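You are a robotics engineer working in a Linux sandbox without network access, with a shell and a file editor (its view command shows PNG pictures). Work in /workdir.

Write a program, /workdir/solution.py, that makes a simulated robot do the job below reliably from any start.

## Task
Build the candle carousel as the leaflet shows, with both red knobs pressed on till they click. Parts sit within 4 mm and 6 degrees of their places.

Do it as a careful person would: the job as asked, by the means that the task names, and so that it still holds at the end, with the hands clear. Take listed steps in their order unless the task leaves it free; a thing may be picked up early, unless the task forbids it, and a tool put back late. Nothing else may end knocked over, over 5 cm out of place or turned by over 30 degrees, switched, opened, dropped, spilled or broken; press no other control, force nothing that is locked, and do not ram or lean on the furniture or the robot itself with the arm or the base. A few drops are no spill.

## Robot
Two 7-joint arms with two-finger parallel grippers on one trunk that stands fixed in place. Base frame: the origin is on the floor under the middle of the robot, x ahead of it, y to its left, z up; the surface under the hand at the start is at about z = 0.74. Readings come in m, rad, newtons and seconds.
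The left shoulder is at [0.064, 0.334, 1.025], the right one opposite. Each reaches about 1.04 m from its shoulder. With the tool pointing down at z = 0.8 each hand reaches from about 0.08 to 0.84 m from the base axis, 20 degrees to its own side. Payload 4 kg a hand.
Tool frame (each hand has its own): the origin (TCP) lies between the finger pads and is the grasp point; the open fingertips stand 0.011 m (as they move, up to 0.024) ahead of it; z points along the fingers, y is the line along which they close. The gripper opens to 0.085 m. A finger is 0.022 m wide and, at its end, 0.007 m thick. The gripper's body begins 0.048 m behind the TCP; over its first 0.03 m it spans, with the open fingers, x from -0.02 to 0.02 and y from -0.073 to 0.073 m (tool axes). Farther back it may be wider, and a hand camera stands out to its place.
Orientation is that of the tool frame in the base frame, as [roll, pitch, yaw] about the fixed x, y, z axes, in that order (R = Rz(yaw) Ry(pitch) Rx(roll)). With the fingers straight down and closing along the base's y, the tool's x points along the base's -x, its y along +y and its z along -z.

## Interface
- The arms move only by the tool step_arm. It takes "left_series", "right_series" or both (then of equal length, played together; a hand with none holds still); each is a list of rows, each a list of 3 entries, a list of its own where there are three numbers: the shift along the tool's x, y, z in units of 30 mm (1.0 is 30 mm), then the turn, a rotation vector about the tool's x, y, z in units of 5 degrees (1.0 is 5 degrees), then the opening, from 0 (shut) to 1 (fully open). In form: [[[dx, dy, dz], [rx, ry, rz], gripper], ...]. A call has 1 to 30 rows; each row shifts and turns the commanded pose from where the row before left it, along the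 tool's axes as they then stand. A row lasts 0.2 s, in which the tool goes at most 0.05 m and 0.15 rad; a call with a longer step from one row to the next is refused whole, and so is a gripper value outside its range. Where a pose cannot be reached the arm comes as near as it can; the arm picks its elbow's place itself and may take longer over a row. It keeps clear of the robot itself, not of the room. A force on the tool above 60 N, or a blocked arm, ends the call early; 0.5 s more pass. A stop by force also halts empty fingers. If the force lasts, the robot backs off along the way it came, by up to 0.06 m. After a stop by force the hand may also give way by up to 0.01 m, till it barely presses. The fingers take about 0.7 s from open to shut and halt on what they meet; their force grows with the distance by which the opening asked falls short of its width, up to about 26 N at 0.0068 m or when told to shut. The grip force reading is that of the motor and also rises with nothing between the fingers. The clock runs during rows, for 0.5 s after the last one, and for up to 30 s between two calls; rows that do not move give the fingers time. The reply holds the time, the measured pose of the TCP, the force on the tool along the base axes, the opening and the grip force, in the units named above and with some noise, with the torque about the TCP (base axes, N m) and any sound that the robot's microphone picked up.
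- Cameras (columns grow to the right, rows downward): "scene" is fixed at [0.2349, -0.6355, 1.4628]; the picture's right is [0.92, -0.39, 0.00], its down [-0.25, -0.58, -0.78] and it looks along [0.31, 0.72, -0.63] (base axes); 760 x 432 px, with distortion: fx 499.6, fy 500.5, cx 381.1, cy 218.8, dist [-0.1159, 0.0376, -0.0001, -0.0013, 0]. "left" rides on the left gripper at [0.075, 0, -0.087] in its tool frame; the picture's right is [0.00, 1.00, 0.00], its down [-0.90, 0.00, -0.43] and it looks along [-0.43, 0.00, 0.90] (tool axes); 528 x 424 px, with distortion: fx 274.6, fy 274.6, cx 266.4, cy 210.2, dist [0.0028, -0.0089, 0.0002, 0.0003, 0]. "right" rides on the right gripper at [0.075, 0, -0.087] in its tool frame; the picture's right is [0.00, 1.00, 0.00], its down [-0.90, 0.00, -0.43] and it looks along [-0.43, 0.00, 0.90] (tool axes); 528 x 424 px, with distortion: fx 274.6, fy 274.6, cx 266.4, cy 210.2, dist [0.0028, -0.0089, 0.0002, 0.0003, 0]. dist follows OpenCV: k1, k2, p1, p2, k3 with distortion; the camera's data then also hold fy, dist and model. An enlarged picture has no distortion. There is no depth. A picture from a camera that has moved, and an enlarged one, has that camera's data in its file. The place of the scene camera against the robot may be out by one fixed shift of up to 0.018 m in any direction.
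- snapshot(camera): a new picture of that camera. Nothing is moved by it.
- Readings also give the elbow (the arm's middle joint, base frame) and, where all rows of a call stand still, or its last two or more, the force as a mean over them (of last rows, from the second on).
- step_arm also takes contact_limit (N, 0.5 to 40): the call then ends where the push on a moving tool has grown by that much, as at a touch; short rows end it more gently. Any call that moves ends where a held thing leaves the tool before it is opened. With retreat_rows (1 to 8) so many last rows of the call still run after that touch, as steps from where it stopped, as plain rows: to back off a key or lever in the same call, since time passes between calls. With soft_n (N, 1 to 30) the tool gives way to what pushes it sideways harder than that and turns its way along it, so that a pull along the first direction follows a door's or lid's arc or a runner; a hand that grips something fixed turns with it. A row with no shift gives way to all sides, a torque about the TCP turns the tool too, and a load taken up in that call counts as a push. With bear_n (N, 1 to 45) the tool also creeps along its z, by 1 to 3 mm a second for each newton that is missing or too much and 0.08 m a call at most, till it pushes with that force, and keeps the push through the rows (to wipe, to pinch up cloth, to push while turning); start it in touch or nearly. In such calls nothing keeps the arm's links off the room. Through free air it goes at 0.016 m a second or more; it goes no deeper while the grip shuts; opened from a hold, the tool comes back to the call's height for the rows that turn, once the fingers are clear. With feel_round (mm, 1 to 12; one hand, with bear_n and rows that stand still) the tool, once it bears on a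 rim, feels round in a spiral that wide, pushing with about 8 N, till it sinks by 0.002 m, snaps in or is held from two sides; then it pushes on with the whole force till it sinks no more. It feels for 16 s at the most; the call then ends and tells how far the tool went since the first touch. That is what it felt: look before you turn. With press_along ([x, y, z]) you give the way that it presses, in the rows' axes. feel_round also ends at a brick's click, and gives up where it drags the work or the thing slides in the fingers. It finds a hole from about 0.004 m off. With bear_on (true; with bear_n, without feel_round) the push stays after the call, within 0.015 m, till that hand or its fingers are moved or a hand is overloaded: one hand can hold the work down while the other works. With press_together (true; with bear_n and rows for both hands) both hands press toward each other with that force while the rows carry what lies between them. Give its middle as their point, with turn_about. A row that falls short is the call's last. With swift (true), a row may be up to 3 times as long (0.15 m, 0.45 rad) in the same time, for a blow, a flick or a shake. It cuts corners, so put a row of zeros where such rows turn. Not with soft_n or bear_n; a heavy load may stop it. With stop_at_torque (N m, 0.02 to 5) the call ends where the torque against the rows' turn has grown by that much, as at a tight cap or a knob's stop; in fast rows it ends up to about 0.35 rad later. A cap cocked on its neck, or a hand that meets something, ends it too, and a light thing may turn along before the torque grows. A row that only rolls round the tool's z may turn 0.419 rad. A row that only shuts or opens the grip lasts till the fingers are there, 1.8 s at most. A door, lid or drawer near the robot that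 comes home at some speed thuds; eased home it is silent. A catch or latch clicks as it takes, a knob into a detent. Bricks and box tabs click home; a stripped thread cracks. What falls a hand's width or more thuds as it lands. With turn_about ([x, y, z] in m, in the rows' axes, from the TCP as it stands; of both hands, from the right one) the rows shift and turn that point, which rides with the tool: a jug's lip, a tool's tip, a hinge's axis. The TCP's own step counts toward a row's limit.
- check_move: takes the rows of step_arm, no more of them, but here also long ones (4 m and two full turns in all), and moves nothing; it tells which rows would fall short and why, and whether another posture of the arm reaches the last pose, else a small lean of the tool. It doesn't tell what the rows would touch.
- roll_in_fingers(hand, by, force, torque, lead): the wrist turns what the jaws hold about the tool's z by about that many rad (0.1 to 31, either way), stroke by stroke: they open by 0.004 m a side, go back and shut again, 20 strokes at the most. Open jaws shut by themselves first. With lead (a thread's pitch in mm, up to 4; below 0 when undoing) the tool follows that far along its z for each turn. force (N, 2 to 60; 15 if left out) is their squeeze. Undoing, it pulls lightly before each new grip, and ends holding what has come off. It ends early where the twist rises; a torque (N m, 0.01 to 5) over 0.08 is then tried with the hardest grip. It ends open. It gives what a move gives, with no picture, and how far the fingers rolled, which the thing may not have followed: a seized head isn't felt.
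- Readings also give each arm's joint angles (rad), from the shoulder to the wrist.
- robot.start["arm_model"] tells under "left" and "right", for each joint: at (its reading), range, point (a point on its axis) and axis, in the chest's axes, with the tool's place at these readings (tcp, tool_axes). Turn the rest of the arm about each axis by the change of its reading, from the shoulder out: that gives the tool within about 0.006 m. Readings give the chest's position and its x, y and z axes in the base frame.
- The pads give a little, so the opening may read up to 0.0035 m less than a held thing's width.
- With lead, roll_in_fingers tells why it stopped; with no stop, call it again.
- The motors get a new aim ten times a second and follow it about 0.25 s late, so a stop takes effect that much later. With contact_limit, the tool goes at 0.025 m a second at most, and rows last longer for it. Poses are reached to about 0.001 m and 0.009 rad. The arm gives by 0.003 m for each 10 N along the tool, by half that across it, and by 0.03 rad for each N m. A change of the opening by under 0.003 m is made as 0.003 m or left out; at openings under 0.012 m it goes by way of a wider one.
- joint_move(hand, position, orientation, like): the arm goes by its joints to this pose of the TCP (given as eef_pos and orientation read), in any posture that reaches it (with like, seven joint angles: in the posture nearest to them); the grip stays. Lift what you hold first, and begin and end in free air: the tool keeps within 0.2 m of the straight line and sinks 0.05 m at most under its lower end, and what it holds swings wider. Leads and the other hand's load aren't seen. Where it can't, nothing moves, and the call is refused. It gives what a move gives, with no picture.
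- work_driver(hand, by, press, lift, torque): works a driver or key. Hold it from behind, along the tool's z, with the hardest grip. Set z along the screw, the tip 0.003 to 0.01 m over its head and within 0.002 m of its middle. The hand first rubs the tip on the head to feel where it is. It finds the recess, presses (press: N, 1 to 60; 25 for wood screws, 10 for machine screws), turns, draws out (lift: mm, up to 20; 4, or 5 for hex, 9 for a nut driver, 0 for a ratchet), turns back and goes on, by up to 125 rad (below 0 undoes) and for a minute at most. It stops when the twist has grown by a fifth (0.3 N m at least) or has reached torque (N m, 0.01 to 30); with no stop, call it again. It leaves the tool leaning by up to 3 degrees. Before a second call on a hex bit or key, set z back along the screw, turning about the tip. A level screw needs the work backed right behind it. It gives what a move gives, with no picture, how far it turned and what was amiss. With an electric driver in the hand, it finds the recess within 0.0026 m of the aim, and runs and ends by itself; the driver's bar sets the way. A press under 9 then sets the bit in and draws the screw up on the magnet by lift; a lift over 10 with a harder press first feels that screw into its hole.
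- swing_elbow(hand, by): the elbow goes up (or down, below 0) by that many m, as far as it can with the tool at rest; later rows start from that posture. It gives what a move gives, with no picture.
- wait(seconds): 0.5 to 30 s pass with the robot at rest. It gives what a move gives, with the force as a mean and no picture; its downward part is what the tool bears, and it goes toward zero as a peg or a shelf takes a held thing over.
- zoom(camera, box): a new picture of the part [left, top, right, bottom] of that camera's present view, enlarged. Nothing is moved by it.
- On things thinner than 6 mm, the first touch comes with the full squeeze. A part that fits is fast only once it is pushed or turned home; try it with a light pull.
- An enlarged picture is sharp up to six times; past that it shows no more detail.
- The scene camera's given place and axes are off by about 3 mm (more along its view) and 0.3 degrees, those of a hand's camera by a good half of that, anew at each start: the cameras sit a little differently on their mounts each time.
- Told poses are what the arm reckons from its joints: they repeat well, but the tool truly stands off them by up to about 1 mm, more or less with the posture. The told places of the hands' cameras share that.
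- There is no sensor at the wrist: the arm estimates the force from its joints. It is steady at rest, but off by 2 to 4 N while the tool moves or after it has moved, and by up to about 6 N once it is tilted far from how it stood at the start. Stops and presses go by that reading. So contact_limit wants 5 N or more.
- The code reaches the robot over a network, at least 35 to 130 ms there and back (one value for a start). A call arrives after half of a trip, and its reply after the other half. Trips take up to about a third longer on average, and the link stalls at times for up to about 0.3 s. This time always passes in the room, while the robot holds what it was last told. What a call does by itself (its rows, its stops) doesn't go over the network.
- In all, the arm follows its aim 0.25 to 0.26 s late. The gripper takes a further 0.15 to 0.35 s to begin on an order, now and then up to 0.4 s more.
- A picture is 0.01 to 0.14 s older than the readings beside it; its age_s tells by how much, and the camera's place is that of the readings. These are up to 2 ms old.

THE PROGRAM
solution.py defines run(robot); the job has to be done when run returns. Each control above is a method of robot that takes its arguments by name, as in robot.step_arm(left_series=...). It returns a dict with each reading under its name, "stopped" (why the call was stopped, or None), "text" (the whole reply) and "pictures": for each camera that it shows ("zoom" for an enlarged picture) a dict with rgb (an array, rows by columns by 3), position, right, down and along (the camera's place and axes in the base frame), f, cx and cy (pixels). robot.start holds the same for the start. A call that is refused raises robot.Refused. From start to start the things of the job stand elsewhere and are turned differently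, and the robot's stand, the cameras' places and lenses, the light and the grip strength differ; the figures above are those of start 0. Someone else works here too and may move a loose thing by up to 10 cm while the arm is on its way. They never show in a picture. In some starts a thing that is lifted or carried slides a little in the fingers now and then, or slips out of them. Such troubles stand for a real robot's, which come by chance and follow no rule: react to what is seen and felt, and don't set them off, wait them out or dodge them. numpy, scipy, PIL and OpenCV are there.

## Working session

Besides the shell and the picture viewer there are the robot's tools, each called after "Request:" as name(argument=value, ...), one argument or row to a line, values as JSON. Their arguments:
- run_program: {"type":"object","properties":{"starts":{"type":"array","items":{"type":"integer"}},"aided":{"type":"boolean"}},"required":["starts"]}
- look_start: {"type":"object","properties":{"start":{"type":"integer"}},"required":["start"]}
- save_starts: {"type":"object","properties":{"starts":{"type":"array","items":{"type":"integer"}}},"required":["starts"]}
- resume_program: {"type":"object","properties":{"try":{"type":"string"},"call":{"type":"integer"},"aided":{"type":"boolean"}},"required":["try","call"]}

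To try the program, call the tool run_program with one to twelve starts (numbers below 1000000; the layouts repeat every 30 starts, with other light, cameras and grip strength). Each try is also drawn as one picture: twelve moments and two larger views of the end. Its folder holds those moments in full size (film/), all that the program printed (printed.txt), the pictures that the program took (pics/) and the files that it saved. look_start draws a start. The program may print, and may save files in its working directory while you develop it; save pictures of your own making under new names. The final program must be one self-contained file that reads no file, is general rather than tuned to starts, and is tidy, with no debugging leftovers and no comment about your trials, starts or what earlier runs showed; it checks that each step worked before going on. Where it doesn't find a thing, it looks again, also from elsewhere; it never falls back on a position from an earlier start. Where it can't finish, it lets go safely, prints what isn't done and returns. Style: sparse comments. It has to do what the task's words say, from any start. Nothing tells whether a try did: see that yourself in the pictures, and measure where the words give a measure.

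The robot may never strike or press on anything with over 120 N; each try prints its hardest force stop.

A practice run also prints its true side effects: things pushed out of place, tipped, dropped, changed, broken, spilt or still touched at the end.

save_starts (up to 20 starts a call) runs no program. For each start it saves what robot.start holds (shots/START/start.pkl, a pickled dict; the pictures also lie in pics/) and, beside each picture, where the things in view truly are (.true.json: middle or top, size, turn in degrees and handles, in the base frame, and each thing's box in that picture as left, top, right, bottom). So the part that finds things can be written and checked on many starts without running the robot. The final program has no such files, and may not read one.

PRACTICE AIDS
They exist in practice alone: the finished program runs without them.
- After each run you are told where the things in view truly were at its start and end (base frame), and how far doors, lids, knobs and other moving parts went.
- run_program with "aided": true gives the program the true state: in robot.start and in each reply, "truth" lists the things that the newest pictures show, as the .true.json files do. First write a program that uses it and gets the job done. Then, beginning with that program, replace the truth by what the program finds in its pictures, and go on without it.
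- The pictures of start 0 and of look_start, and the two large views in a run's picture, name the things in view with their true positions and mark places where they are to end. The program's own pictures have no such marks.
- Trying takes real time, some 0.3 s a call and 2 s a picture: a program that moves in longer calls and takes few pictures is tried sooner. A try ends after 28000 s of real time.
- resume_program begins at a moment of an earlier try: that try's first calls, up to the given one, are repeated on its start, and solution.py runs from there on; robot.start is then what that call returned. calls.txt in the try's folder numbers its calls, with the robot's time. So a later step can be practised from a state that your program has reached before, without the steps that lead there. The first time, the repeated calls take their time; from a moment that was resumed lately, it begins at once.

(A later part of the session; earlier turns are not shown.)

```bash
cd /workdir && cat src/c_models.py src/d_vision.py
```

```text
# ---------------------------------------------------------------- shapes of the parts

RED, GREEN, WOOD, WHITE, DARK, ANY, ORANGE, BARE = range(8)


class Shape:
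    """A part as turned pieces and prisms, in mm about the middle of its underside."""

    def __init__(self, name, middle):
        self.name, self.middle = name, middle * MM
        self.bands = np.zeros((0, 6))
        self.solids = []
        self.edges = np.zeros((0, 14))
        self.skin = np.zeros((0, 7))

    @property
    def colours(self):
        return [colour for colour in range(ANY) if colour in self.skin[:, 6]]

    def add_edges(self, P, tangent, before, after, convex, sharp, keep=None):
        rows = np.column_stack(np.broadcast_arrays(*P.T, *np.transpose(tangent), *np.transpose(before),
                                                   *np.transpose(after), convex, sharp))
        self.edges = np.vstack([self.edges, rows if keep is None else rows[keep(P / MM)]])

    def add_skin(self, P, normal, colour):
        self.skin = np.vstack([self.skin, np.column_stack(np.broadcast_arrays(*P.T, *np.transpose(normal), colour))])

    @staticmethod
    def spokes(radius, spacing):
        n = max(8, int(2 * math.pi * radius / spacing))
        a = np.arange(n) * 2 * math.pi / n
        return np.column_stack([np.cos(a), np.sin(a), 0 * a])

    def turn(self, profile, at=(0, 0), keep=None, spacing=4 * MM):
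        """profile: (radius, height, colour of the band that follows) from below, round the outside, to the top."""
        centre = np.array([*at, 0]) * MM
        rz = np.array([p[:2] for p in profile]) * MM
        step = np.diff(rz, axis=0)
        normals = unit(step[:, ::-1] * [1, -1])
        colours = []
        for i, (a, b, n) in enumerate(zip(rz, rz[1:], normals)):
            colours.append(profile[i][2] if len(profile[i]) > 2 else colours[-1])
            self.bands = np.vstack([self.bands, [*centre[:2], *a, *b]])
            count = math.ceil(norm(b - a) / spacing)
            for r, z in a + np.outer((np.arange(count) + 0.5) / count, b - a):
                out = self.spokes(r, spacing)
                self.add_skin(centre + r * out + z * UP, n[0] * out + n[1] * UP, colours[-1])
            if i and a[0] > 0:
                m, out = normals[i - 1], self.spokes(a[0], min(2 * MM + a[0] / 50, a[0] / 6))
                sharp = m @ n < math.cos(40 * DEG) or colours[-1] != colours[-2]
                self.add_edges(centre + a[0] * out + a[1] * UP, np.cross(UP, out), m[0] * out + m[1] * UP,
                               n[0] * out + n[1] * UP, m[0] * n[1] - m[1] * n[0] > 0, sharp, keep)
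        return self

    def hole(self, x, y, z, radius, facing=1):
        out = self.spokes(radius, radius / 7)
        P = (np.array([x, y, z]) + radius * out) * MM
        self.add_edges(P, np.cross(UP, out), facing * UP, facing * UP, False, True)
        return self

    def plate(self, corners, thickness, colour, place=np.eye(4), keep=None):
        """A convex plate; its corners run anticlockwise in the x-y plane of place."""
        corners = apply(place, np.column_stack([corners, np.zeros(len(corners))]) * MM)
        up, thickness = place[:3, 2], thickness * MM
        runs = np.roll(corners, -1, axis=0) - corners
        sides = unit(np.cross(runs, up))
        limits = (sides * corners).sum(1)
        self.solids.append((np.vstack([sides, up, -up]), np.append(limits, [up @ corners[0] + thickness, -up @ corners[0]])))
        grid = apply(place, np.mgrid[-120:121:5, -120:121:5, 0:1].reshape(3, -1).T * MM)
        for face, lift in ((-up, 0), (up, thickness)):
            self.add_skin(grid[(grid @ sides.T < limits - MM).all(1)] + lift * up, face, colour)
            for corner, run, side in zip(corners, runs, sides):
                count = math.ceil(norm(run) / (2 * MM))
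                P = corner + lift * up + np.outer((np.arange(count) + 0.5) / count, run)
                self.add_edges(P, unit(run), face, side, True, True, keep)
                self.add_skin(P[::2], side, ANY)
        return self

    def outline(self, eye):
        """Points and directions of the edges that face an eye, and the points lifted off the surface."""
        P, tangent, before, after = (self.edges[:, i:i + 3] for i in (0, 3, 6, 9))
        a, b = ((eye - P) * before).sum(1) > 0, ((eye - P) * after).sum(1) > 0
        shown = np.where(a & b, self.edges[:, 13], (a != b) * self.edges[:, 12]) > 0
        found = [(P[shown], tangent[shown], unit(before + after + 0.01 * unit(eye - P))[shown])]
        for x, y, r0, z0, r1, z1 in self.bands:
            length, rho = math.hypot(r1 - r0, z1 - z0), math.hypot(eye[0] - x, eye[1] - y)
            nr, nz = (z1 - z0) / length, (r0 - r1) / length
            offset = nr * r0 + nz * (z0 - eye[2])
            if nr > 0 and abs(offset) < nr * rho:
                count = math.ceil(length / (1.5 * MM))
                t = (np.arange(count)[:, None] + 0.5) / count
                for side in (-1, 1):
                    out = level(heading(eye - [x, y, 0]) + side * math.acos(offset / (nr * rho)))
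                    start, run = np.array([x, y, z0]) + r0 * out, (r1 - r0) * out + (z1 - z0) * UP
                    found.append((start + t * run, np.tile(run / length, (count, 1)), np.tile(nr * out + nz * UP, (count, 1))))
        P, tangent, normal = map(np.vstack, zip(*found))
        return P, tangent, P + 0.3 * MM * normal

    def hides(self, P, eye):
        """Which points the shape hides from an eye."""
        x, y, r0, z0, r1, z1 = self.bands.T[:, :, None]
        rise = np.where(abs(z1 - z0) < 1e-6, 1e-5, z1 - z0)
        d, slope = eye - P, (r1 - r0) / rise
        px, py, r = P[:, 0] - x, P[:, 1] - y, r0 + slope * (P[:, 2] - z0)
        a = d[:, 0] ** 2 + d[:, 1] ** 2 - (slope * d[:, 2]) ** 2
        b = px * d[:, 0] + py * d[:, 1] - r * slope * d[:, 2]
        with np.errstate(invalid="ignore", divide="ignore"):
            root = np.sqrt(b * b - a * (px * px + py * py - r * r))
            t = (np.array([root, -root]) - b) / a
            along = (P[:, 2] + t * d[:, 2] - z0) / rise
            hidden = ((t > 0) & (t < 1) & (along >= 0) & (along <= 1)).any((0, 1))
            for normals, limits in self.solids:
                speed = d @ normals.T
                t = (limits - P @ normals.T) / speed
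                hidden |= np.where(speed < 0, t, 0).max(1, initial=0) < np.where(speed > 0, t, 1).min(1, initial=1)
        return hidden


class Thing:
    def __init__(self, shape, pose):
        self.shape, self.pose = shape, pose

    def moved(self, D):
        return Thing(self.shape, D @ self.pose)

    def at(self, height):
        return apply(self.pose, height * UP)

    @property
    def points(self):
        return apply(self.pose, self.shape.skin[:, :3])

    def hides(self, P, eye):
        T = inverse(self.pose)
        return self.shape.hides(apply(T, P), apply(T, eye))


def rectangle(length, width):
    return np.array([[-1, -1], [1, -1], [1, 1], [-1, 1]]) * [length / 2, width / 2]


def arc(radius, middle, first, last, count):
    return [(math.sqrt(radius ** 2 - (z - middle) ** 2), z) for z in np.linspace(first, last, count)]


BASE_TOP, POST_X, RING_X, RING_Y = 0.020, 0.075, 0.052, -0.062
DISC_TOP, POCKET_Y, POCKET_DEPTH = 0.028, 0.030, 0.0065
SHOULDER, SPINDLE_TOP, SOCKET, NOSE = 0.133, 0.184, 0.013, 0.040
BRIDGE_TOP, BLOCK_TOP, HUB_DEPTH = 0.010, 0.022, 0.020

BASE = Shape("base", 20).turn([(0, 0, WOOD), (104, 0), (106, 2), (106, 20), (0, 20)], spacing=6 * MM)
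BASE.hole(0, 0, 20, 3.15).hole(0, 0, 20, 8)
TURNTABLE = Shape("turntable", 28).turn([(0, 0, ANY), (2, 0), (3, 2), (3, 13), (11, 13), (11, 18, WOOD), (48, 18), (48, 28),
                                     (3, 28), (3, 180), (0.8, 184), (0, 184)])
BRIDGE = Shape("bridge", 8).plate(rectangle(150, 22), 10, WOOD, keep=lambda P: abs(abs(P[:, 0]) - 40) < 28)
BRIDGE.turn([(0, 0, WOOD), (16, 0), (16, 10), (0, 10)], keep=lambda P: abs(P[:, 1]) > 11).hole(0, 0, 10, 3.5)
for _side in (-1, 1):
    BASE.turn([(22.7, 20, ANY), (22.7, 26), (21.1, 26), (19.4, 23.5), (19.4, 20)], at=(52 * _side, -62)).hole(75 * _side, 0, 20, 5.15)
    TURNTABLE.hole(0, 30 * _side, 28, 10.5)
    BRIDGE.turn([(0, 0, WOOD), (13, 0), (13, 10), (0, 10)], at=(75 * _side, 0),
                keep=lambda P: (abs(P[:, 1]) > 11) | (abs(P[:, 0]) > 75)).hole(75 * _side, 0, 10, 4.3)
_FOOT = [(0, 0, ANY), (9, 0), (10, 1)]
TREE = Shape("tree", 22).turn(_FOOT + [(10, 9, GREEN), (14.5, 9), (8, 27), (12, 27), (5.5, 43), (8.5, 43), (0.5, 62), (0, 62)],
                          spacing=3 * MM)
SNOWMAN = Shape("snowman", 19).turn(
    _FOOT + [(10, 9), (9, 9, WHITE)] + arc(13.5, 19, 11.5, 27.5, 7) + [(7.8, 30, RED), (9, 30), (9, 33), (7.6, 33, WHITE)]
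    + arc(9.7, 39, 35, 43.5, 5) + [(7, 45.5, DARK), (10.5, 45.5), (10.5, 47), (7, 47), (7, 58), (0, 58)], spacing=3 * MM)
TEALIGHT = Shape("tealight", 16).turn([(0, 0, ANY), (19, 0), (19, 16, WHITE), (0, 16)])
PILLAR = Shape("pillar", 75).turn([(0, 0, WOOD), (3.5, 0), (5, 2), (5, 13), (9.5, 13), (9.5, 25), (6.5, 29), (9, 35), (6.6, 41),
                               (8, 58), (8, 90), (6.6, 105), (9, 111), (6.5, 117), (9.5, 121), (9.5, 133), (4, 133),
                               (4, 150), (2.4, 153), (0, 153)])
KNOB = Shape("knob", 11).turn([(0, 0, RED), (8.5, 0), (10.3, 2.5), (11, 6), (11, 13), (10.2, 16), (8.2, 19), (4.8, 21.3), (0, 22.3)],
                          spacing=2.5 * MM).hole(0, 0, 0, 5.3, facing=-1)
FAN = Shape("fan", 42).turn([(0, 0, ANY), (14.9, 0), (14.9, 30, WOOD), (8.9, 32, RED), (8.9, 46), (6, 50), (0, 50)], spacing=3 * MM)
for _blade in range(8):
    FAN.plate([(12, -4.1), (76, -19.6), (83, -13.8), (85, 0), (83, 13.8), (76, 19.6), (12, 4.1)], 2, WOOD,
              frame(24.5 * MM * UP, rot_z(_blade * math.pi / 4) @ rot([25.5 * DEG, 0, 0])) @ frame(-2 * MM * UP),
              keep=lambda P: np.hypot(P[:, 0], P[:, 1]) > 17)
BLOCK = Shape("block", 22).plate(rectangle(230, 60), 22, WOOD)


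# ---------------------------------------------------------------- measuring in pictures

UNITS = np.array([MM, MM, MM, DEG, DEG, DEG])


class View:
    def __init__(self, picture, arm):
        self.arm, self.tool = arm, arm.pose
        self.rgb = picture["rgb"]
        self.f, self.centre = picture["f"], np.array([picture["cx"], picture["cy"]])
        axes = Rotation.from_matrix(np.column_stack([picture[k] for k in ("right", "down", "along")])).as_matrix()
        self.told = frame(picture["position"], axes)
        self.hand = hand_boxes(arm.width)[:7] + np.array([[-1.5], [1.5]]) * MM
        self.tones = (self.rgb.astype(np.float32) / 255) ** 2.2
        self.blurred, self.grains = {}, {}

    @property
    def camera(self):
        return shifted(self.told @ self.arm.camera_error, self.arm.offset)

    def project(self, P):
        """Pixels of points, and the size of a pixel there."""
        Q = apply(inverse(self.camera), P)
        size = np.maximum(Q[..., 2], 0.01) / self.f
        return Q[..., :2] / size[..., None] + self.centre, size

    def rays(self, uv):
        d = (np.asarray(uv, float) - self.centre) / self.f
        return np.concatenate([d, np.ones_like(d[..., :1])], -1) @ self.camera[:3, :3].T

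    def at_height(self, uv, z):
        eye, d = self.camera[:3, 3], self.rays(uv)
        return eye + d * ((z - eye[2]) / d[..., 2])[..., None]

    def sees(self, P, things=()):
        """Which points are in the picture and hidden neither by the hand nor by the things."""
        uv, eye = self.project(P)[0], self.camera[:3, 3]
        seen = ((uv > 2) & (uv < np.array(self.rgb.shape[1::-1]) - 3)).all(1)
        tool = inverse(self.tool)
        seen[seen] = ~boxes_hide(self.hand, apply(tool, P[seen]), apply(tool, eye))
        for thing in things:
            if seen.any():
                seen[seen] = ~thing.hides(P[seen], eye)
        return seen

    def edges_of(self, things, others):
        """Visible edge points of things and their normals in the picture."""
        found = []
        for thing in things:
            P, tangent, lifted = thing.shape.outline(apply(inverse(thing.pose), self.camera[:3, 3]))
            found.append([apply(thing.pose, Q) for Q in (P, P + 1e-4 * tangent, lifted)])
        P, ahead, lifted = map(np.vstack, zip(*found))
        seen = self.sees(lifted, [*things, *others])
        run = self.project(ahead[seen])[0] - self.project(P[seen])[0]
        return P[seen], unit(run[:, ::-1] * [1, -1])

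    def pixels(self, P):
        uv = np.rint(self.project(P)[0]).astype(int)
        return uv[..., 1].clip(0, self.rgb.shape[0] - 1), uv[..., 0].clip(0, self.rgb.shape[1] - 1)

    def sample(self, picture, P):
        return picture[self.pixels(P)]

    @cached_property
    def logs(self):
        """Logarithms of red to green, of green, and of blue to green."""
        logs = np.log(cv2.GaussianBlur(self.rgb.astype(np.float32), (0, 0), 0.7) + 8)
        return logs - logs[..., 1:2] * np.float32([1, 0, 1])

    @cached_property
    def colours(self):
        """How much each pixel is of each colour, judged against the table near it."""
        tones = self.logs - self.arm.table_colour
        table = expit((0.12 - abs(tones[..., 0]) - abs(tones[..., 2])) / 0.02) * (abs(tones[..., 1]) < 0.5)
        coarse = cv2.resize(np.dstack([tones * table[..., None], table]), None, fx=0.125, fy=0.125, interpolation=cv2.INTER_AREA)
        near = cv2.resize(cv2.GaussianBlur(coarse, (0, 0), self.f / 70), self.rgb.shape[1::-1])
        r, light, b = np.moveaxis(tones - near[..., :3] / (near[..., 3:] + 0.03), -1, 0)
        warmth = r - b
        pale = expit((self.rgb.max(-1) - np.float32(222)) / 6) * expit((light + warmth - 0.2) / 0.04) * expit((0.3 - r - b) / 0.05)
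        wood = expit((warmth - 0.27) / 0.04) * expit((-b - 0.1) / 0.03) * expit((r - 0.03) / 0.04) * expit((0.5 - r - b) / 0.08)
        plain = expit((0.4 - warmth) / 0.04) * expit((r + 0.1) / 0.03)
        maps = {RED: expit((r + b - 0.35) / 0.08),
                GREEN: expit((-r - 0.12) / 0.04) * expit((-b - 0.15) / 0.05),
                WOOD: np.maximum(wood, 0.8 * pale),
                WHITE: plain * expit((light + 1.5 * warmth - 0.17) / 0.05) * expit((light + 0.25) / 0.1),
                DARK: plain * expit((warmth - 0.04) / 0.025) * expit((-light - 0.2) / 0.1),
                ANY: 0 * r,
                ORANGE: expit((warmth - 0.7) / 0.08) * expit((0.45 - r - b) / 0.08),
                BARE: table}
        return np.dstack([maps[colour] for colour in range(8)])

    @cached_property
    def clear(self):
        """Which pixels lie inside the picture and off the hand."""
        mask = np.zeros(self.rgb.shape[:2], np.uint8)
        mask[1:-1, 1:-1] = 1
        for corners in box_corners(self.hand).reshape(-1, 8, 3):
            self.blot(mask, apply(self.tool, corners), 0)
        return mask

    def blot(self, mask, P, value):
        cv2.fillConvexPoly(mask, cv2.convexHull(np.rint(self.project(P)[0]).clip(-9999, 9999).astype(np.int32)), value)

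    def grain(self, blur):
        """The direction of the edge at each pixel as the cosine and sine of twice its angle, shorter where it is faint."""
        blur = 2 ** (round(2 * math.log2(np.clip(blur, 0.7, 8))) / 2)
        if blur not in self.grains:
            smooth = cv2.GaussianBlur(np.sqrt(self.rgb.astype(np.float32) / 255), (0, 0), blur)
            du, dv = (cv2.Sobel(smooth, -1, k, 1 - k, scale=blur / 3) for k in (1, 0))
            uu, uv, vv = ((a * b).sum(-1) for a, b in ((du, du), (du, dv), (dv, dv)))
            self.grains[blur] = np.dstack([uu - vv, 2 * uv]) * (self.clear / (uu + vv + 0.08 ** 2))[..., None]
        return self.grains[blur]

    def contrast(self, uv, normal, offsets, blur):
        """Strength of an edge, 0 to 1, and its raw slope, at offsets across each point."""
        blur = round(blur, 1)
        if blur not in self.blurred:
            self.blurred[blur] = cv2.GaussianBlur(self.tones, (0, 0), blur)
        step = max(1.0, blur)
        tangent = normal[:, ::-1] * [1, -1]
        at = uv[:, None] + offsets[:, None] * normal[:, None]

        def tone(shift):
            grid = (at + shift[:, None]).astype(np.float32)
            return cv2.remap(self.blurred[blur], grid, None, cv2.INTER_LINEAR, borderMode=cv2.BORDER_REPLICATE)
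        a, b = (sum(tone(step * (side * normal + k * tangent)) for k in (-1.5, 0, 1.5)) / 3 for side in (-1, 1))
        contrast = (((a + 0.004) ** 0.22 - (b + 0.004) ** 0.22) ** 2).sum(-1)
        return contrast / (contrast + 0.05 ** 2), np.linalg.norm(a - b, axis=-1)

    def match(self, P, normal, spread):
        """For each edge point the offset (m) to the likeliest edge within about spread, and its strength."""
        uv, size = self.project(P)
        window = max(spread / np.median(size), 1.0)
        blur = float(np.clip(window / 4, 0.7, 2.0))
        step = max(0.5, window / 8)
        offsets = np.arange(-math.ceil(2.5 * window / step), math.ceil(2.5 * window / step) + 1) * step
        strength, slope = self.contrast(uv, normal, offsets, blur)
        left, mid, right = slope[:, :-2], slope[:, 1:-1], slope[:, 2:]
        merit = strength[:, 1:-1] * ((mid >= left) & (mid > right))
        best = (merit * np.exp(-0.5 * (offsets[1:-1] / window) ** 2)).argmax(1)
        left, mid, right, merit = (a[np.arange(len(P)), best] for a in (left, mid, right, merit))
        fraction = np.clip(0.5 * (left - right) / np.minimum(left - 2 * mid + right, -1e-6), -0.5, 0.5)
        return (offsets[best + 1] + fraction * step) * size, merit


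def motion(F, twist):
    """The motion that shifts and turns the frame F along and about its own axes."""
    return F @ frame(twist[:3], rot(twist[3:])) @ inverse(F)


def guess(things, views, give, F, others):
    """The motion, among many within about give, that lays a group's outline best on the edges in the views."""
    give, random = np.array(give) * UNITS, np.random.default_rng(0)
    outlines = []
    for view in views:
        P, normal = view.edges_of(things, others)
        if len(P) >= 8:
            pick = random.permutation(len(P))[:100]
            x, y = normal[pick].T
            outlines.append((view, apply(inverse(F), P[pick]), np.column_stack([x * x - y * y, 2 * x * y]), np.median(view.project(P)[1])))
    twists = np.zeros((1, 6))
    for scale in (1, 0.4, 0.16, 0.07) if outlines else ():
        twists = np.vstack([twists, np.resize(twists, (480, 6)) + scale * give * random.normal(size=(480, 6))])
        turns = Rotation.from_rotvec(twists[:, 3:]).as_matrix()
        merit = -0.008 * ((twists / give) ** 2).sum(1)
        for view, P, bearing, pixel in outlines:
            moved = apply(F, P @ turns.transpose(0, 2, 1) + twists[:, None, :3])
            along = (view.sample(view.grain(0.25 * scale * give[:3].max() / pixel), moved) * bearing).sum(-1)
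            merit += np.maximum(along, 0).sum(1) / sum(len(outline[1]) for outline in outlines)
        twists = twists[np.argsort(-merit)[:12]]
    return motion(F, twists[0])


def fit(things, views, give, F=None, others=(), spread=2 * MM):
    """Fits a rigid group to the edges in the views. give: how far (mm, degrees) it may be off along and about F's axes.

    Returns the motion that brings it there and the share of its outline that the pictures bear out."""
    F = things[0].pose if F is None else F
    give = np.array(give) * UNITS
    twist, support = np.zeros(6), 0.0
    for spread in np.geomspace(spread, 0.2 * MM, 8):
        A, b = np.diag(give ** -2.0), -twist / give ** 2
        borne, total = 0.0, 0
        group = [thing.moved(motion(F, twist)) for thing in things]
        for view in views:
            P, normal = view.edges_of(group, others)
            if len(P) < 8:
                continue
            offset, merit = view.match(P, normal, spread)
            size = view.project(P)[1]
            pixel, camera = float(np.median(size)), view.camera
            N = normal @ camera[:3, :2].T
            N = N - camera[:3, 2] * ((N * (P - camera[:3, 3])).sum(1) / (size * view.f))[:, None]
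            J = np.hstack([N @ F[:3, :3], np.cross(P - F[:3, 3] - F[:3, :3] @ twist[:3], N) @ F[:3, :3]])
            weight = merit / (1 + (offset / max(spread, pixel)) ** 2)
            weight *= min(1, 40 / len(P)) / (max(0.15 * MM, 0.5 * pixel) ** 2 + (spread / 3) ** 2)
            A, b = A + J.T @ (J * weight[:, None]), b + J.T @ (weight * offset)
            borne += ((merit > 0.25) & (abs(offset) < max(0.45 * MM, 1.2 * pixel))).sum()
            total += len(P)
        twist, support = twist + np.linalg.solve(A, b), borne / max(total, 1)
    return motion(F, twist), support


def calibrate(arm, views, base, others=()):
    """Finds from views of the base how the camera sits on its mount and how far the arm misjudges its place."""
    marks = np.array([level(a) * 0.09 + BASE_TOP * UP for a in np.arange(4) * math.pi / 2])
    seen = []
    for view in views:
        found = base
        for spread in (4 * MM, MM):
            D, support = fit([found], [view], (6, 6, 4, 1, 1, 3), others=others, spread=spread)
            found = found.moved(D)
        if support > 0.65:
            seen.append((view.told, apply(inverse(view.camera) @ found.pose, marks)))
    if len(seen) < 4:
        raise Trouble("the base is not seen well enough to check the camera")

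    flat = frame([*base.pose[:2, 3], TABLE], rot_z(heading(base.pose[:3, 0])))

    def unpack(x):
        return frame(x[:3] * MM, rot(x[3:6] * MM)), flat @ frame(x[6:9] * MM, rot(x[9:] * MM))

    def residual(x):
        error, T = unpack(x)
        misses = [(apply(told @ error, P) - apply(T, marks)).ravel() / (0.6 * MM) for told, P in seen]
        return np.concatenate(misses + [x[:3] / 1.5, x[3:6] / 3, x[8:11] / [1.0, 2, 2]])
    result = least_squares(residual, np.zeros(12), loss="soft_l1")
    if np.sqrt(np.mean(result.fun ** 2)) > 1.5:
        raise Trouble("the views of the base do not agree")
    arm.camera_error, T = unpack(result.x)
    arm.adjust(flat[:3, 3] - T[:3, 3])
    return frame(flat[:3, 3], rot_z(heading(T[:3, 0])))
```

```bash
cd /workdir && cat src/e_find.py src/f_plan.py
```

```text
# ---------------------------------------------------------------- finding the parts

SURE = 0.27


def resting(shape, lean, azimuth, floor):
    """A pose of the shape over the origin in which it touches a floor."""
    R = rot_z(azimuth) @ rot_y(lean)
    return frame((floor - (shape.edges[:, :3] @ R[2]).min()) * UP, R)


def rests(shape, fallen, floor):
    """The poses in which a shape may be found: as it is laid out, or as it may lie after a fall."""
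    def ring(lean, count, span=360):
        return [resting(shape, lean * DEG, a * DEG, floor) for a in np.arange(count) * span / count]
    if shape in (BRIDGE, BLOCK):
        return ring(0, 30, 180)
    if shape is FAN:
        return ring(0, 8, 45)
    if shape is TURNTABLE:
        return ring(0, 1) + ring(21, 8) + (ring(107, 36) if fallen else [])
    lying = {TREE: [103], SNOWMAN: [90], KNOB: [90], TEALIGHT: [90], PILLAR: [90]}.get(shape, []) if fallen else []
    return ring(0, 1) + [T for lean in lying for T in ring(lean, 36 if shape is PILLAR else 16)]


def likeness(shape, T, shifts, views, known):
    """For each shift of a pose, how well the colours on and around the shape agree with the views."""
    pick = np.random.default_rng(0).permutation(len(shape.skin))[:260]
    P, N, colour = apply(T, shape.skin[pick, :3]), shape.skin[pick, 3:6] @ T[:3, :3].T, shape.skin[pick, 6].astype(int)
    main = np.bincount(colour[colour != ANY]).argmax()
    sums = np.zeros((2, 2, len(shifts)))
    for view, free in zip(views, known):
        near = view.sample(view.clear, apply(T, shape.middle * UP) + shifts) > 0
        if len(shifts) == 1:
            near[0] = True
        facing = (N * unit(view.camera[:3, 3] - P - shifts[near, None])).sum(-1)
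        for side, Q, weight in ((0, P, (colour != ANY) * np.maximum(facing - 0.2, 0)),
                                (1, P + 5 * MM * N, 1.0 * (abs(facing) < 0.45))):
            use = weight.any(0)
            v, u = view.pixels(Q[use] + shifts[near, None])
            value = 1 - view.colours[v, u, main] if side else view.colours[v, u, colour[use]]
            weight = weight[:, use] * view.clear[v, u]
            sums[side][:, near] += [(weight * np.where(free[v, u], value, 0.5 * value + 0.35 * side)).sum(1), weight.sum(1)]
    on, around = (sums[:, 0] + [[0], [1]]) / (sums[:, 1] + 2)
    return on * (0.6 + 0.4 * around)


def unclaimed(view, things):
    """Which pixels show none of the things."""
    mask = np.ones(view.rgb.shape[:2], np.uint8)
    for thing in things:
        uv, size = view.project(thing.points)
        shown = ((uv > -20) & (uv < np.array(mask.shape[::-1]) + 20)).all(1)
        for centre, radius in zip(np.rint(uv[shown]).astype(int).tolist(), np.ceil(3.5 * MM / size[shown]).tolist()):
            cv2.circle(mask, centre, int(radius), 0, -1)
    return mask > 0


def outline_score(things, views, others, spread):
    scores = [np.zeros(1)]
    for view in views:
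        P, normal = view.edges_of(things, others)
        if len(P):
            offset, merit = view.match(P, normal, spread)
            scores.append(merit * np.exp(-0.5 * (offset / spread) ** 2))
    return np.concatenate(scores).mean()


def with_spin(thing, views, others, period, step):
    """The thing turned about its axis till its holes and rings lie on those in the views."""
    tries = [Thing(thing.shape, thing.pose @ frame(R=rot_z(a))) for a in np.arange(0, period, step)]
    return max(tries, key=lambda t: outline_score([t], views, others, 2 * MM))


def with_spindle(turntable, views):
    """The turntable leant about its disc till its spindle lies on a thin rod in the views."""
    def rod_score(root, top):
        P = root[..., None, :] + (top - root)[:, None] * np.linspace(0.15, 0.97, 16)[:, None]
        total, count = 0, 8
        for view in views:
            side = 6 * MM * unit(np.cross((top - root)[:, None], view.camera[:3, 3] - P))
            left, middle, right = (view.sample(view.logs, P + k * side) for k in (-1, 0, 1))
            contrast = np.minimum(*(abs(middle - flank).sum(-1) for flank in (left, right)))
            shown = view.sample(view.clear, P)
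            total, count = total + (shown * contrast / (contrast + 0.3)).sum(1), count + shown.sum(1)
        return total / count

    root, axis, length = turntable.at(DISC_TOP), turntable.pose[:3, 2], SPINDLE_TOP - DISC_TOP
    square = np.mgrid[-1:1:65j, -1:1:65j, 0:1].reshape(3, -1).T
    tops = root + length * unit(UP + 0.65 * square) @ swing(UP, UP if axis[2] > 0.5 else axis).T
    top = tops[rod_score(root, tops).argmax()]
    R = swing(axis, top - root)
    return Thing(TURNTABLE, turned(turntable.pose, R, root))


def with_nose(snowman, view, others):
    """The snowman turned till its nose, which points along its -y, lies on the orange in a view from above."""
    spins = np.arange(0, 360, 2) * DEG
    P = apply(snowman.pose, [[r * MM * level(a - math.pi / 2) + NOSE * UP for r in (11, 11.5, 12, 12.5)] for a in spins])
    orange = view.sample(view.colours[..., ORANGE], P).mean(1) * view.sees(P[:, -1], others)
    if orange.max() < 0.2:
        raise Trouble("the snowman's nose is not seen")
    off = wrap(spins - spins[orange.argmax()])
    spin = spins[orange.argmax()] + np.average(off, weights=orange * (abs(off) < 20 * DEG))
    return Thing(SNOWMAN, snowman.pose @ frame(R=rot_z(spin)))


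def settle(thing, views, others, give=None):
    """Fits a loose thing, leaving it the freedom that its way of resting allows."""
    upright = thing.pose[2, 2] > 0.9999 and thing.shape is not TURNTABLE
    give = give or ((5, 5, 0.001, 0.001, 0.001, 3) if upright else (5, 5, 4, 2, 2, 5))
    F = frame(thing.at(thing.shape.middle))
    thing, support = thing.moved(guess([thing], views, give, F, others)), 0.0
    for spread in (2 * MM, MM):
        D, support = fit([thing], views, give, F, others, spread)
        thing = thing.moved(D)
    return thing, support


def verify(thing, views, others, known=None, give=None):
    """Fits a thing from near its pose; also returns how sure it is that the thing is there (0 to 1)."""
    thing, support = settle(thing, views, others, give)
    middle = thing.shape.middle
    if any(other.shape is thing.shape and norm(other.at(middle) - thing.at(middle)) < 0.015 for other in others):
        return thing, 0.0
    known = known or [unclaimed(view, others) for view in views]
    return thing, support * likeness(thing.shape, thing.pose, np.zeros((1, 3)), views, known)[0]


def oriented(thing, views, others):
    """A thing found by its colour, turned the way that its finer features show."""
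    if thing.shape is TURNTABLE:
        return with_spin(with_spindle(thing, views), views, others, math.pi, 12 * DEG)
    if thing.shape is BASE:
        return with_spin(settle(thing, views, others)[0], views, others, 2 * math.pi, 5 * DEG)
    return thing


def search(shape, views, others, area, fallen=False, floor=TABLE, hints=()):
    """The likeliest place of a shape among the other things, and how sure that is."""
    known = [unclaimed(view, others) for view in views]
    tinted = [free * view.colours[..., shape.colours].max(-1) for view, free in zip(views, known)]
    step = 7 * MM if shape in (BASE, BLOCK) else 4 * MM
    grid = np.mgrid[area[0]:area[1]:step, area[2]:area[3]:step, 0:1].reshape(3, -1).T
    candidates, seeds = [], {}
    for T in rests(shape, fallen, floor):
        core = apply(T, shape.middle * UP)
        height = round(core[2], 3)
        if height not in seeds:
            P = grid + height * UP
            shown = [view.sample(view.clear, P) for view in views]
            votes = sum(seen * view.sample(tint, P) for view, seen, tint in zip(views, shown, tinted))
            seeds[height] = grid[votes > 0.3 * sum(shown) + 0.1]
        shifts = seeds[height] - core * [1, 1, 0]
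        if len(shifts):
            scores = likeness(shape, T, shifts, views, known)
            candidates += [(scores[i], shifted(T, shifts[i])) for i in np.argsort(-scores)[:20]]
    poses = []
    for _, T in sorted(candidates, key=lambda c: -c[0]):
        core = apply(T, shape.middle * UP)
        if len(poses) < 4 and all(norm(core - apply(S, shape.middle * UP)) > 0.015 or angle(T[:3, 2], S[:3, 2]) > 0.2 for S in poses):
            poses.append(T)
    best = None, 0.0
    for T in [*hints, *poses]:
        best = max(best, verify(oriented(Thing(shape, T), views, others), views, others, known), key=lambda found: found[1])
        if best[1] > 0.6:
            break
    return best


# ---------------------------------------------------------------- planning

class Grip:
    """How a part is held and seated, in mm: where the pads touch, how low they may reach, how wide it is there,
    how far it goes into its seat and how far above the seat it is let go."""

    def __init__(self, height, floor, width, entry, drop=0.0, period=15):
        self.height, self.floor, self.width, self.entry, self.drop = np.array([height, floor, width, entry, drop]) * MM
        self.opening = max(self.width + 13 * MM, 28 * MM)
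        self.spins = np.arange(0, 360, period) * DEG


GRIPS = {TURNTABLE: Grip(168, 148, 6, 13), SNOWMAN: Grip(19, 9.5, 27, 6.5, 0.5, 360), TREE: Grip(27, 18, 24, 6.5, 0.5),
         TEALIGHT: Grip(12, 5.5, 38, 6, 2), PILLAR: Grip(127, 113, 19, 13), BRIDGE: Grip(5, 1.2, 22, 51, 0.5, 180),
         KNOB: Grip(10, 2.5, 22, 10), FAN: Grip(40, 32.5, 17.8, 20, 0, 45)}
AZIMUTHS = np.arange(0, 360, 15) * DEG


def holds(part):
    """Tool poses in the part's frame by which it can be picked up as it rests and then be set down upright."""
    grip, lying = GRIPS[part.shape], part.pose[2, 2] < 0.7
    places = [(a, x * MM) for a in (0, math.pi) for x in (-40, 40)] if part.shape is BRIDGE else [(a, 0) for a in AZIMUTHS]
    for tilt in np.array((45, 60, 75, -45, -60, -75) if lying else (0, 15, 25, 35, 45, -15, -25, -35, -45)) * DEG:
        shift = 0.0 if lying else np.clip(10 * math.sin(tilt), -5, 5) * MM
        seated = (grip.height - grip.floor - (11 * MM - abs(shift)) * abs(math.sin(tilt))) / math.cos(tilt)
        for azimuth, x in places:
            R, contact = pointing(azimuth, tilt), np.array([x, 0, grip.height])
            rise = part.pose[2, :3] @ R
            if rise[2] < -0.6 and abs(rise[1]) < (0.15 if lying else 0.6):
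                free = apply(part.pose, contact)[2] - TABLE - 1.2 * MM - shift * rise[0]
                depth = (free - 11 * MM * abs(rise[0]) - (grip.opening / 2 + 7 * MM) * abs(rise[1])) / -rise[2]
                depth = min(depth, seated, 18 * MM)
                if depth > 2 * MM:
                    yield frame(contact - R @ [shift, 0, fingertip(grip.width) - depth], R)


def backed(T, distance):
    """A tool pose drawn back upward, within the plane between the fingers."""
    return shifted(T, distance * unit(UP - T[2, 1] * T[:3, 1]))


class Room:
    """What a hand and its load must keep clear of: the things, the table, the leaflets, the wall and the idle hand."""

    def __init__(self, things, wall):
        ridge = np.linspace([LEAFLETS_X, -0.7, LEAFLETS_TOP], [LEAFLETS_X, 0.9, LEAFLETS_TOP], 160)
        self.points, self.wall = np.vstack([ridge] + [thing.points for thing in things]), wall
        self.tree = cKDTree(self.points)
        self.costs = {}

    def bounds(self, arm, P):
        x, y, z = P.T
        idle = np.maximum.reduce([x - 0.57, y * SIDE[arm.name] + 0.36, 0.98 - z])
        return np.minimum.reduce([z - TABLE, np.maximum(LEAFLETS_X - x, z - LEAFLETS_TOP), self.wall - y, idle])

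    def clearance(self, arm, T, opening):
        """The least distance of the fingers and of the rest of the hand from anything."""
        boxes = hand_boxes(opening)
        P = apply(inverse(T), self.points)
        P = P[(abs(P - [0.02, 0, -0.15]) < [0.115, 0.11, 0.21]).all(1)]
        d = self.bounds(arm, apply(T, box_corners(boxes))).reshape(-1, 8).min(1)
        if len(P):
            d = np.minimum(d, box_distance(boxes, P).min(1))
        return d[:6].min(), d[6:].min()

    def crowding(self, arm, T, opening):
        """The cost of coming down to a pose; infinite where the hand would touch something."""
        key = arm.name, opening, (T.round(4) + 0.0).tobytes()
        if key not in self.costs:
            cost = 0.0
            for height, least in ((0, 0.8 * MM), (0.02, 2 * MM), (0.05, 3 * MM), (0.09, 3 * MM)):
                fingers, body = self.clearance(arm, backed(T, height), opening)
                if fingers < least or body < 5 * MM:
                    cost = math.inf
                    break
                cost = max(cost, max(0, 1 - body / 0.03) ** 2 + (max(0, 1 - fingers / 0.01) ** 2 if height else 0))
            self.costs[key] = cost
        return self.costs[key]

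    def leeway(self, arm, T, load):
        least = min(self.clearance(arm, T, arm.opening if load is None else arm.width))
        if load is not None:
            P = apply(T, load)
            least = min(least, self.bounds(arm, P).min(), self.tree.query(P, distance_upper_bound=0.03)[0].min())
        return least

    def route(self, arm, goal, lowest, load=None):
        """Legs that lead up, across and down to the goal; load: points of what is held, in the tool frame."""
        start = arm.commanded
        ends = [(T[:2, 3], min(2 * MM, self.leeway(arm, T, load) - MM)) for T in (start, goal)]

        def passable(path):
            return all(arm.slack(T)[0] > 0.03 and self.leeway(arm, T, load) >
                       min(14 * MM, *(margin + 0.4 * norm(T[:2, 3] - end) for end, margin in ends)) for T in path)
        for height in np.arange(lowest, max(lowest, 1.12) + MM, 0.02):
            A, B = (arm.within_reach(shifted(T, max(0, height - T[2, 3]) * UP)) for T in (start, goal))
            if passable(path_through([start, A], 0.02, 0.1) + path_through([goal, B], 0.02, 0.1)):
                direct = arm.sweep(A, B)
                for detour in (0, 0.07, 0.14):
                    bulge = detour * np.sin(np.linspace(0, math.pi, len(direct) + 1)[1:])
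                    across = [shifted(T, [-out, 0, 0]) for T, out in zip(direct, bulge)]
                    if passable(across):
                        return [A], across, [goal]
        raise Trouble(f"the {arm.name} hand finds no free way")


def strain(arm, T):
    """The cost of working at a pose near the arm's limits, and the wrist's roll there."""
    slack, roll = arm.slack(T)
    if slack > 0.12:
        slack = min(slack, arm.slack(backed(T, 0.07))[0])
    return (max(0, 1.4 - 3 * slack) ** 2 if slack > 0.12 else math.inf), roll


class Move:
    """One carry: which arm, its pose in the part's frame, and the index of the goal."""

    def __init__(self, cost, arm, hold, goal):
        self.cost, self.arm, self.hold, self.goal = cost, arm, hold, goal


def plan(arms, part, goals, room, ways=None, extra=lambda arm, hold, goal: 0.0):
    """The easiest way to take a part to one of the goal poses with a single grasp, or None."""
    opening, options, strains = GRIPS[part.shape].opening, [], {}
    for hold in holds(part) if ways is None else ways:
        lean = (angle(-hold[:3, 2], UP) / (40 * DEG)) ** 2
        for arm in arms:
            effort, roll = strain(arm, part.pose @ hold)
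            for index, goal in enumerate(goals if effort < math.inf else ()):
                T = goal @ hold
                key = arm.name, (T.round(4) + 0.0).tobytes()
                if key not in strains:
                    strains[key] = strain(arm, T)
                cost = 0.4 * lean + effort + strains[key][0] + 0.08 * abs(strains[key][1] - roll)
                if cost < math.inf:
                    options.append(Move(cost + extra(arm, hold, index), arm, hold, index))
    best = Move(math.inf, None, None, None)
    for move in sorted(options, key=lambda m: m.cost):
        if move.cost >= best.cost:
            break
        for pose in (part.pose, goals[move.goal]):
            if move.cost < best.cost:
                move.cost += room.crowding(move.arm, pose @ move.hold, opening)
        best = min(best, move, key=lambda m: m.cost)
    return best if best.arm else None
```

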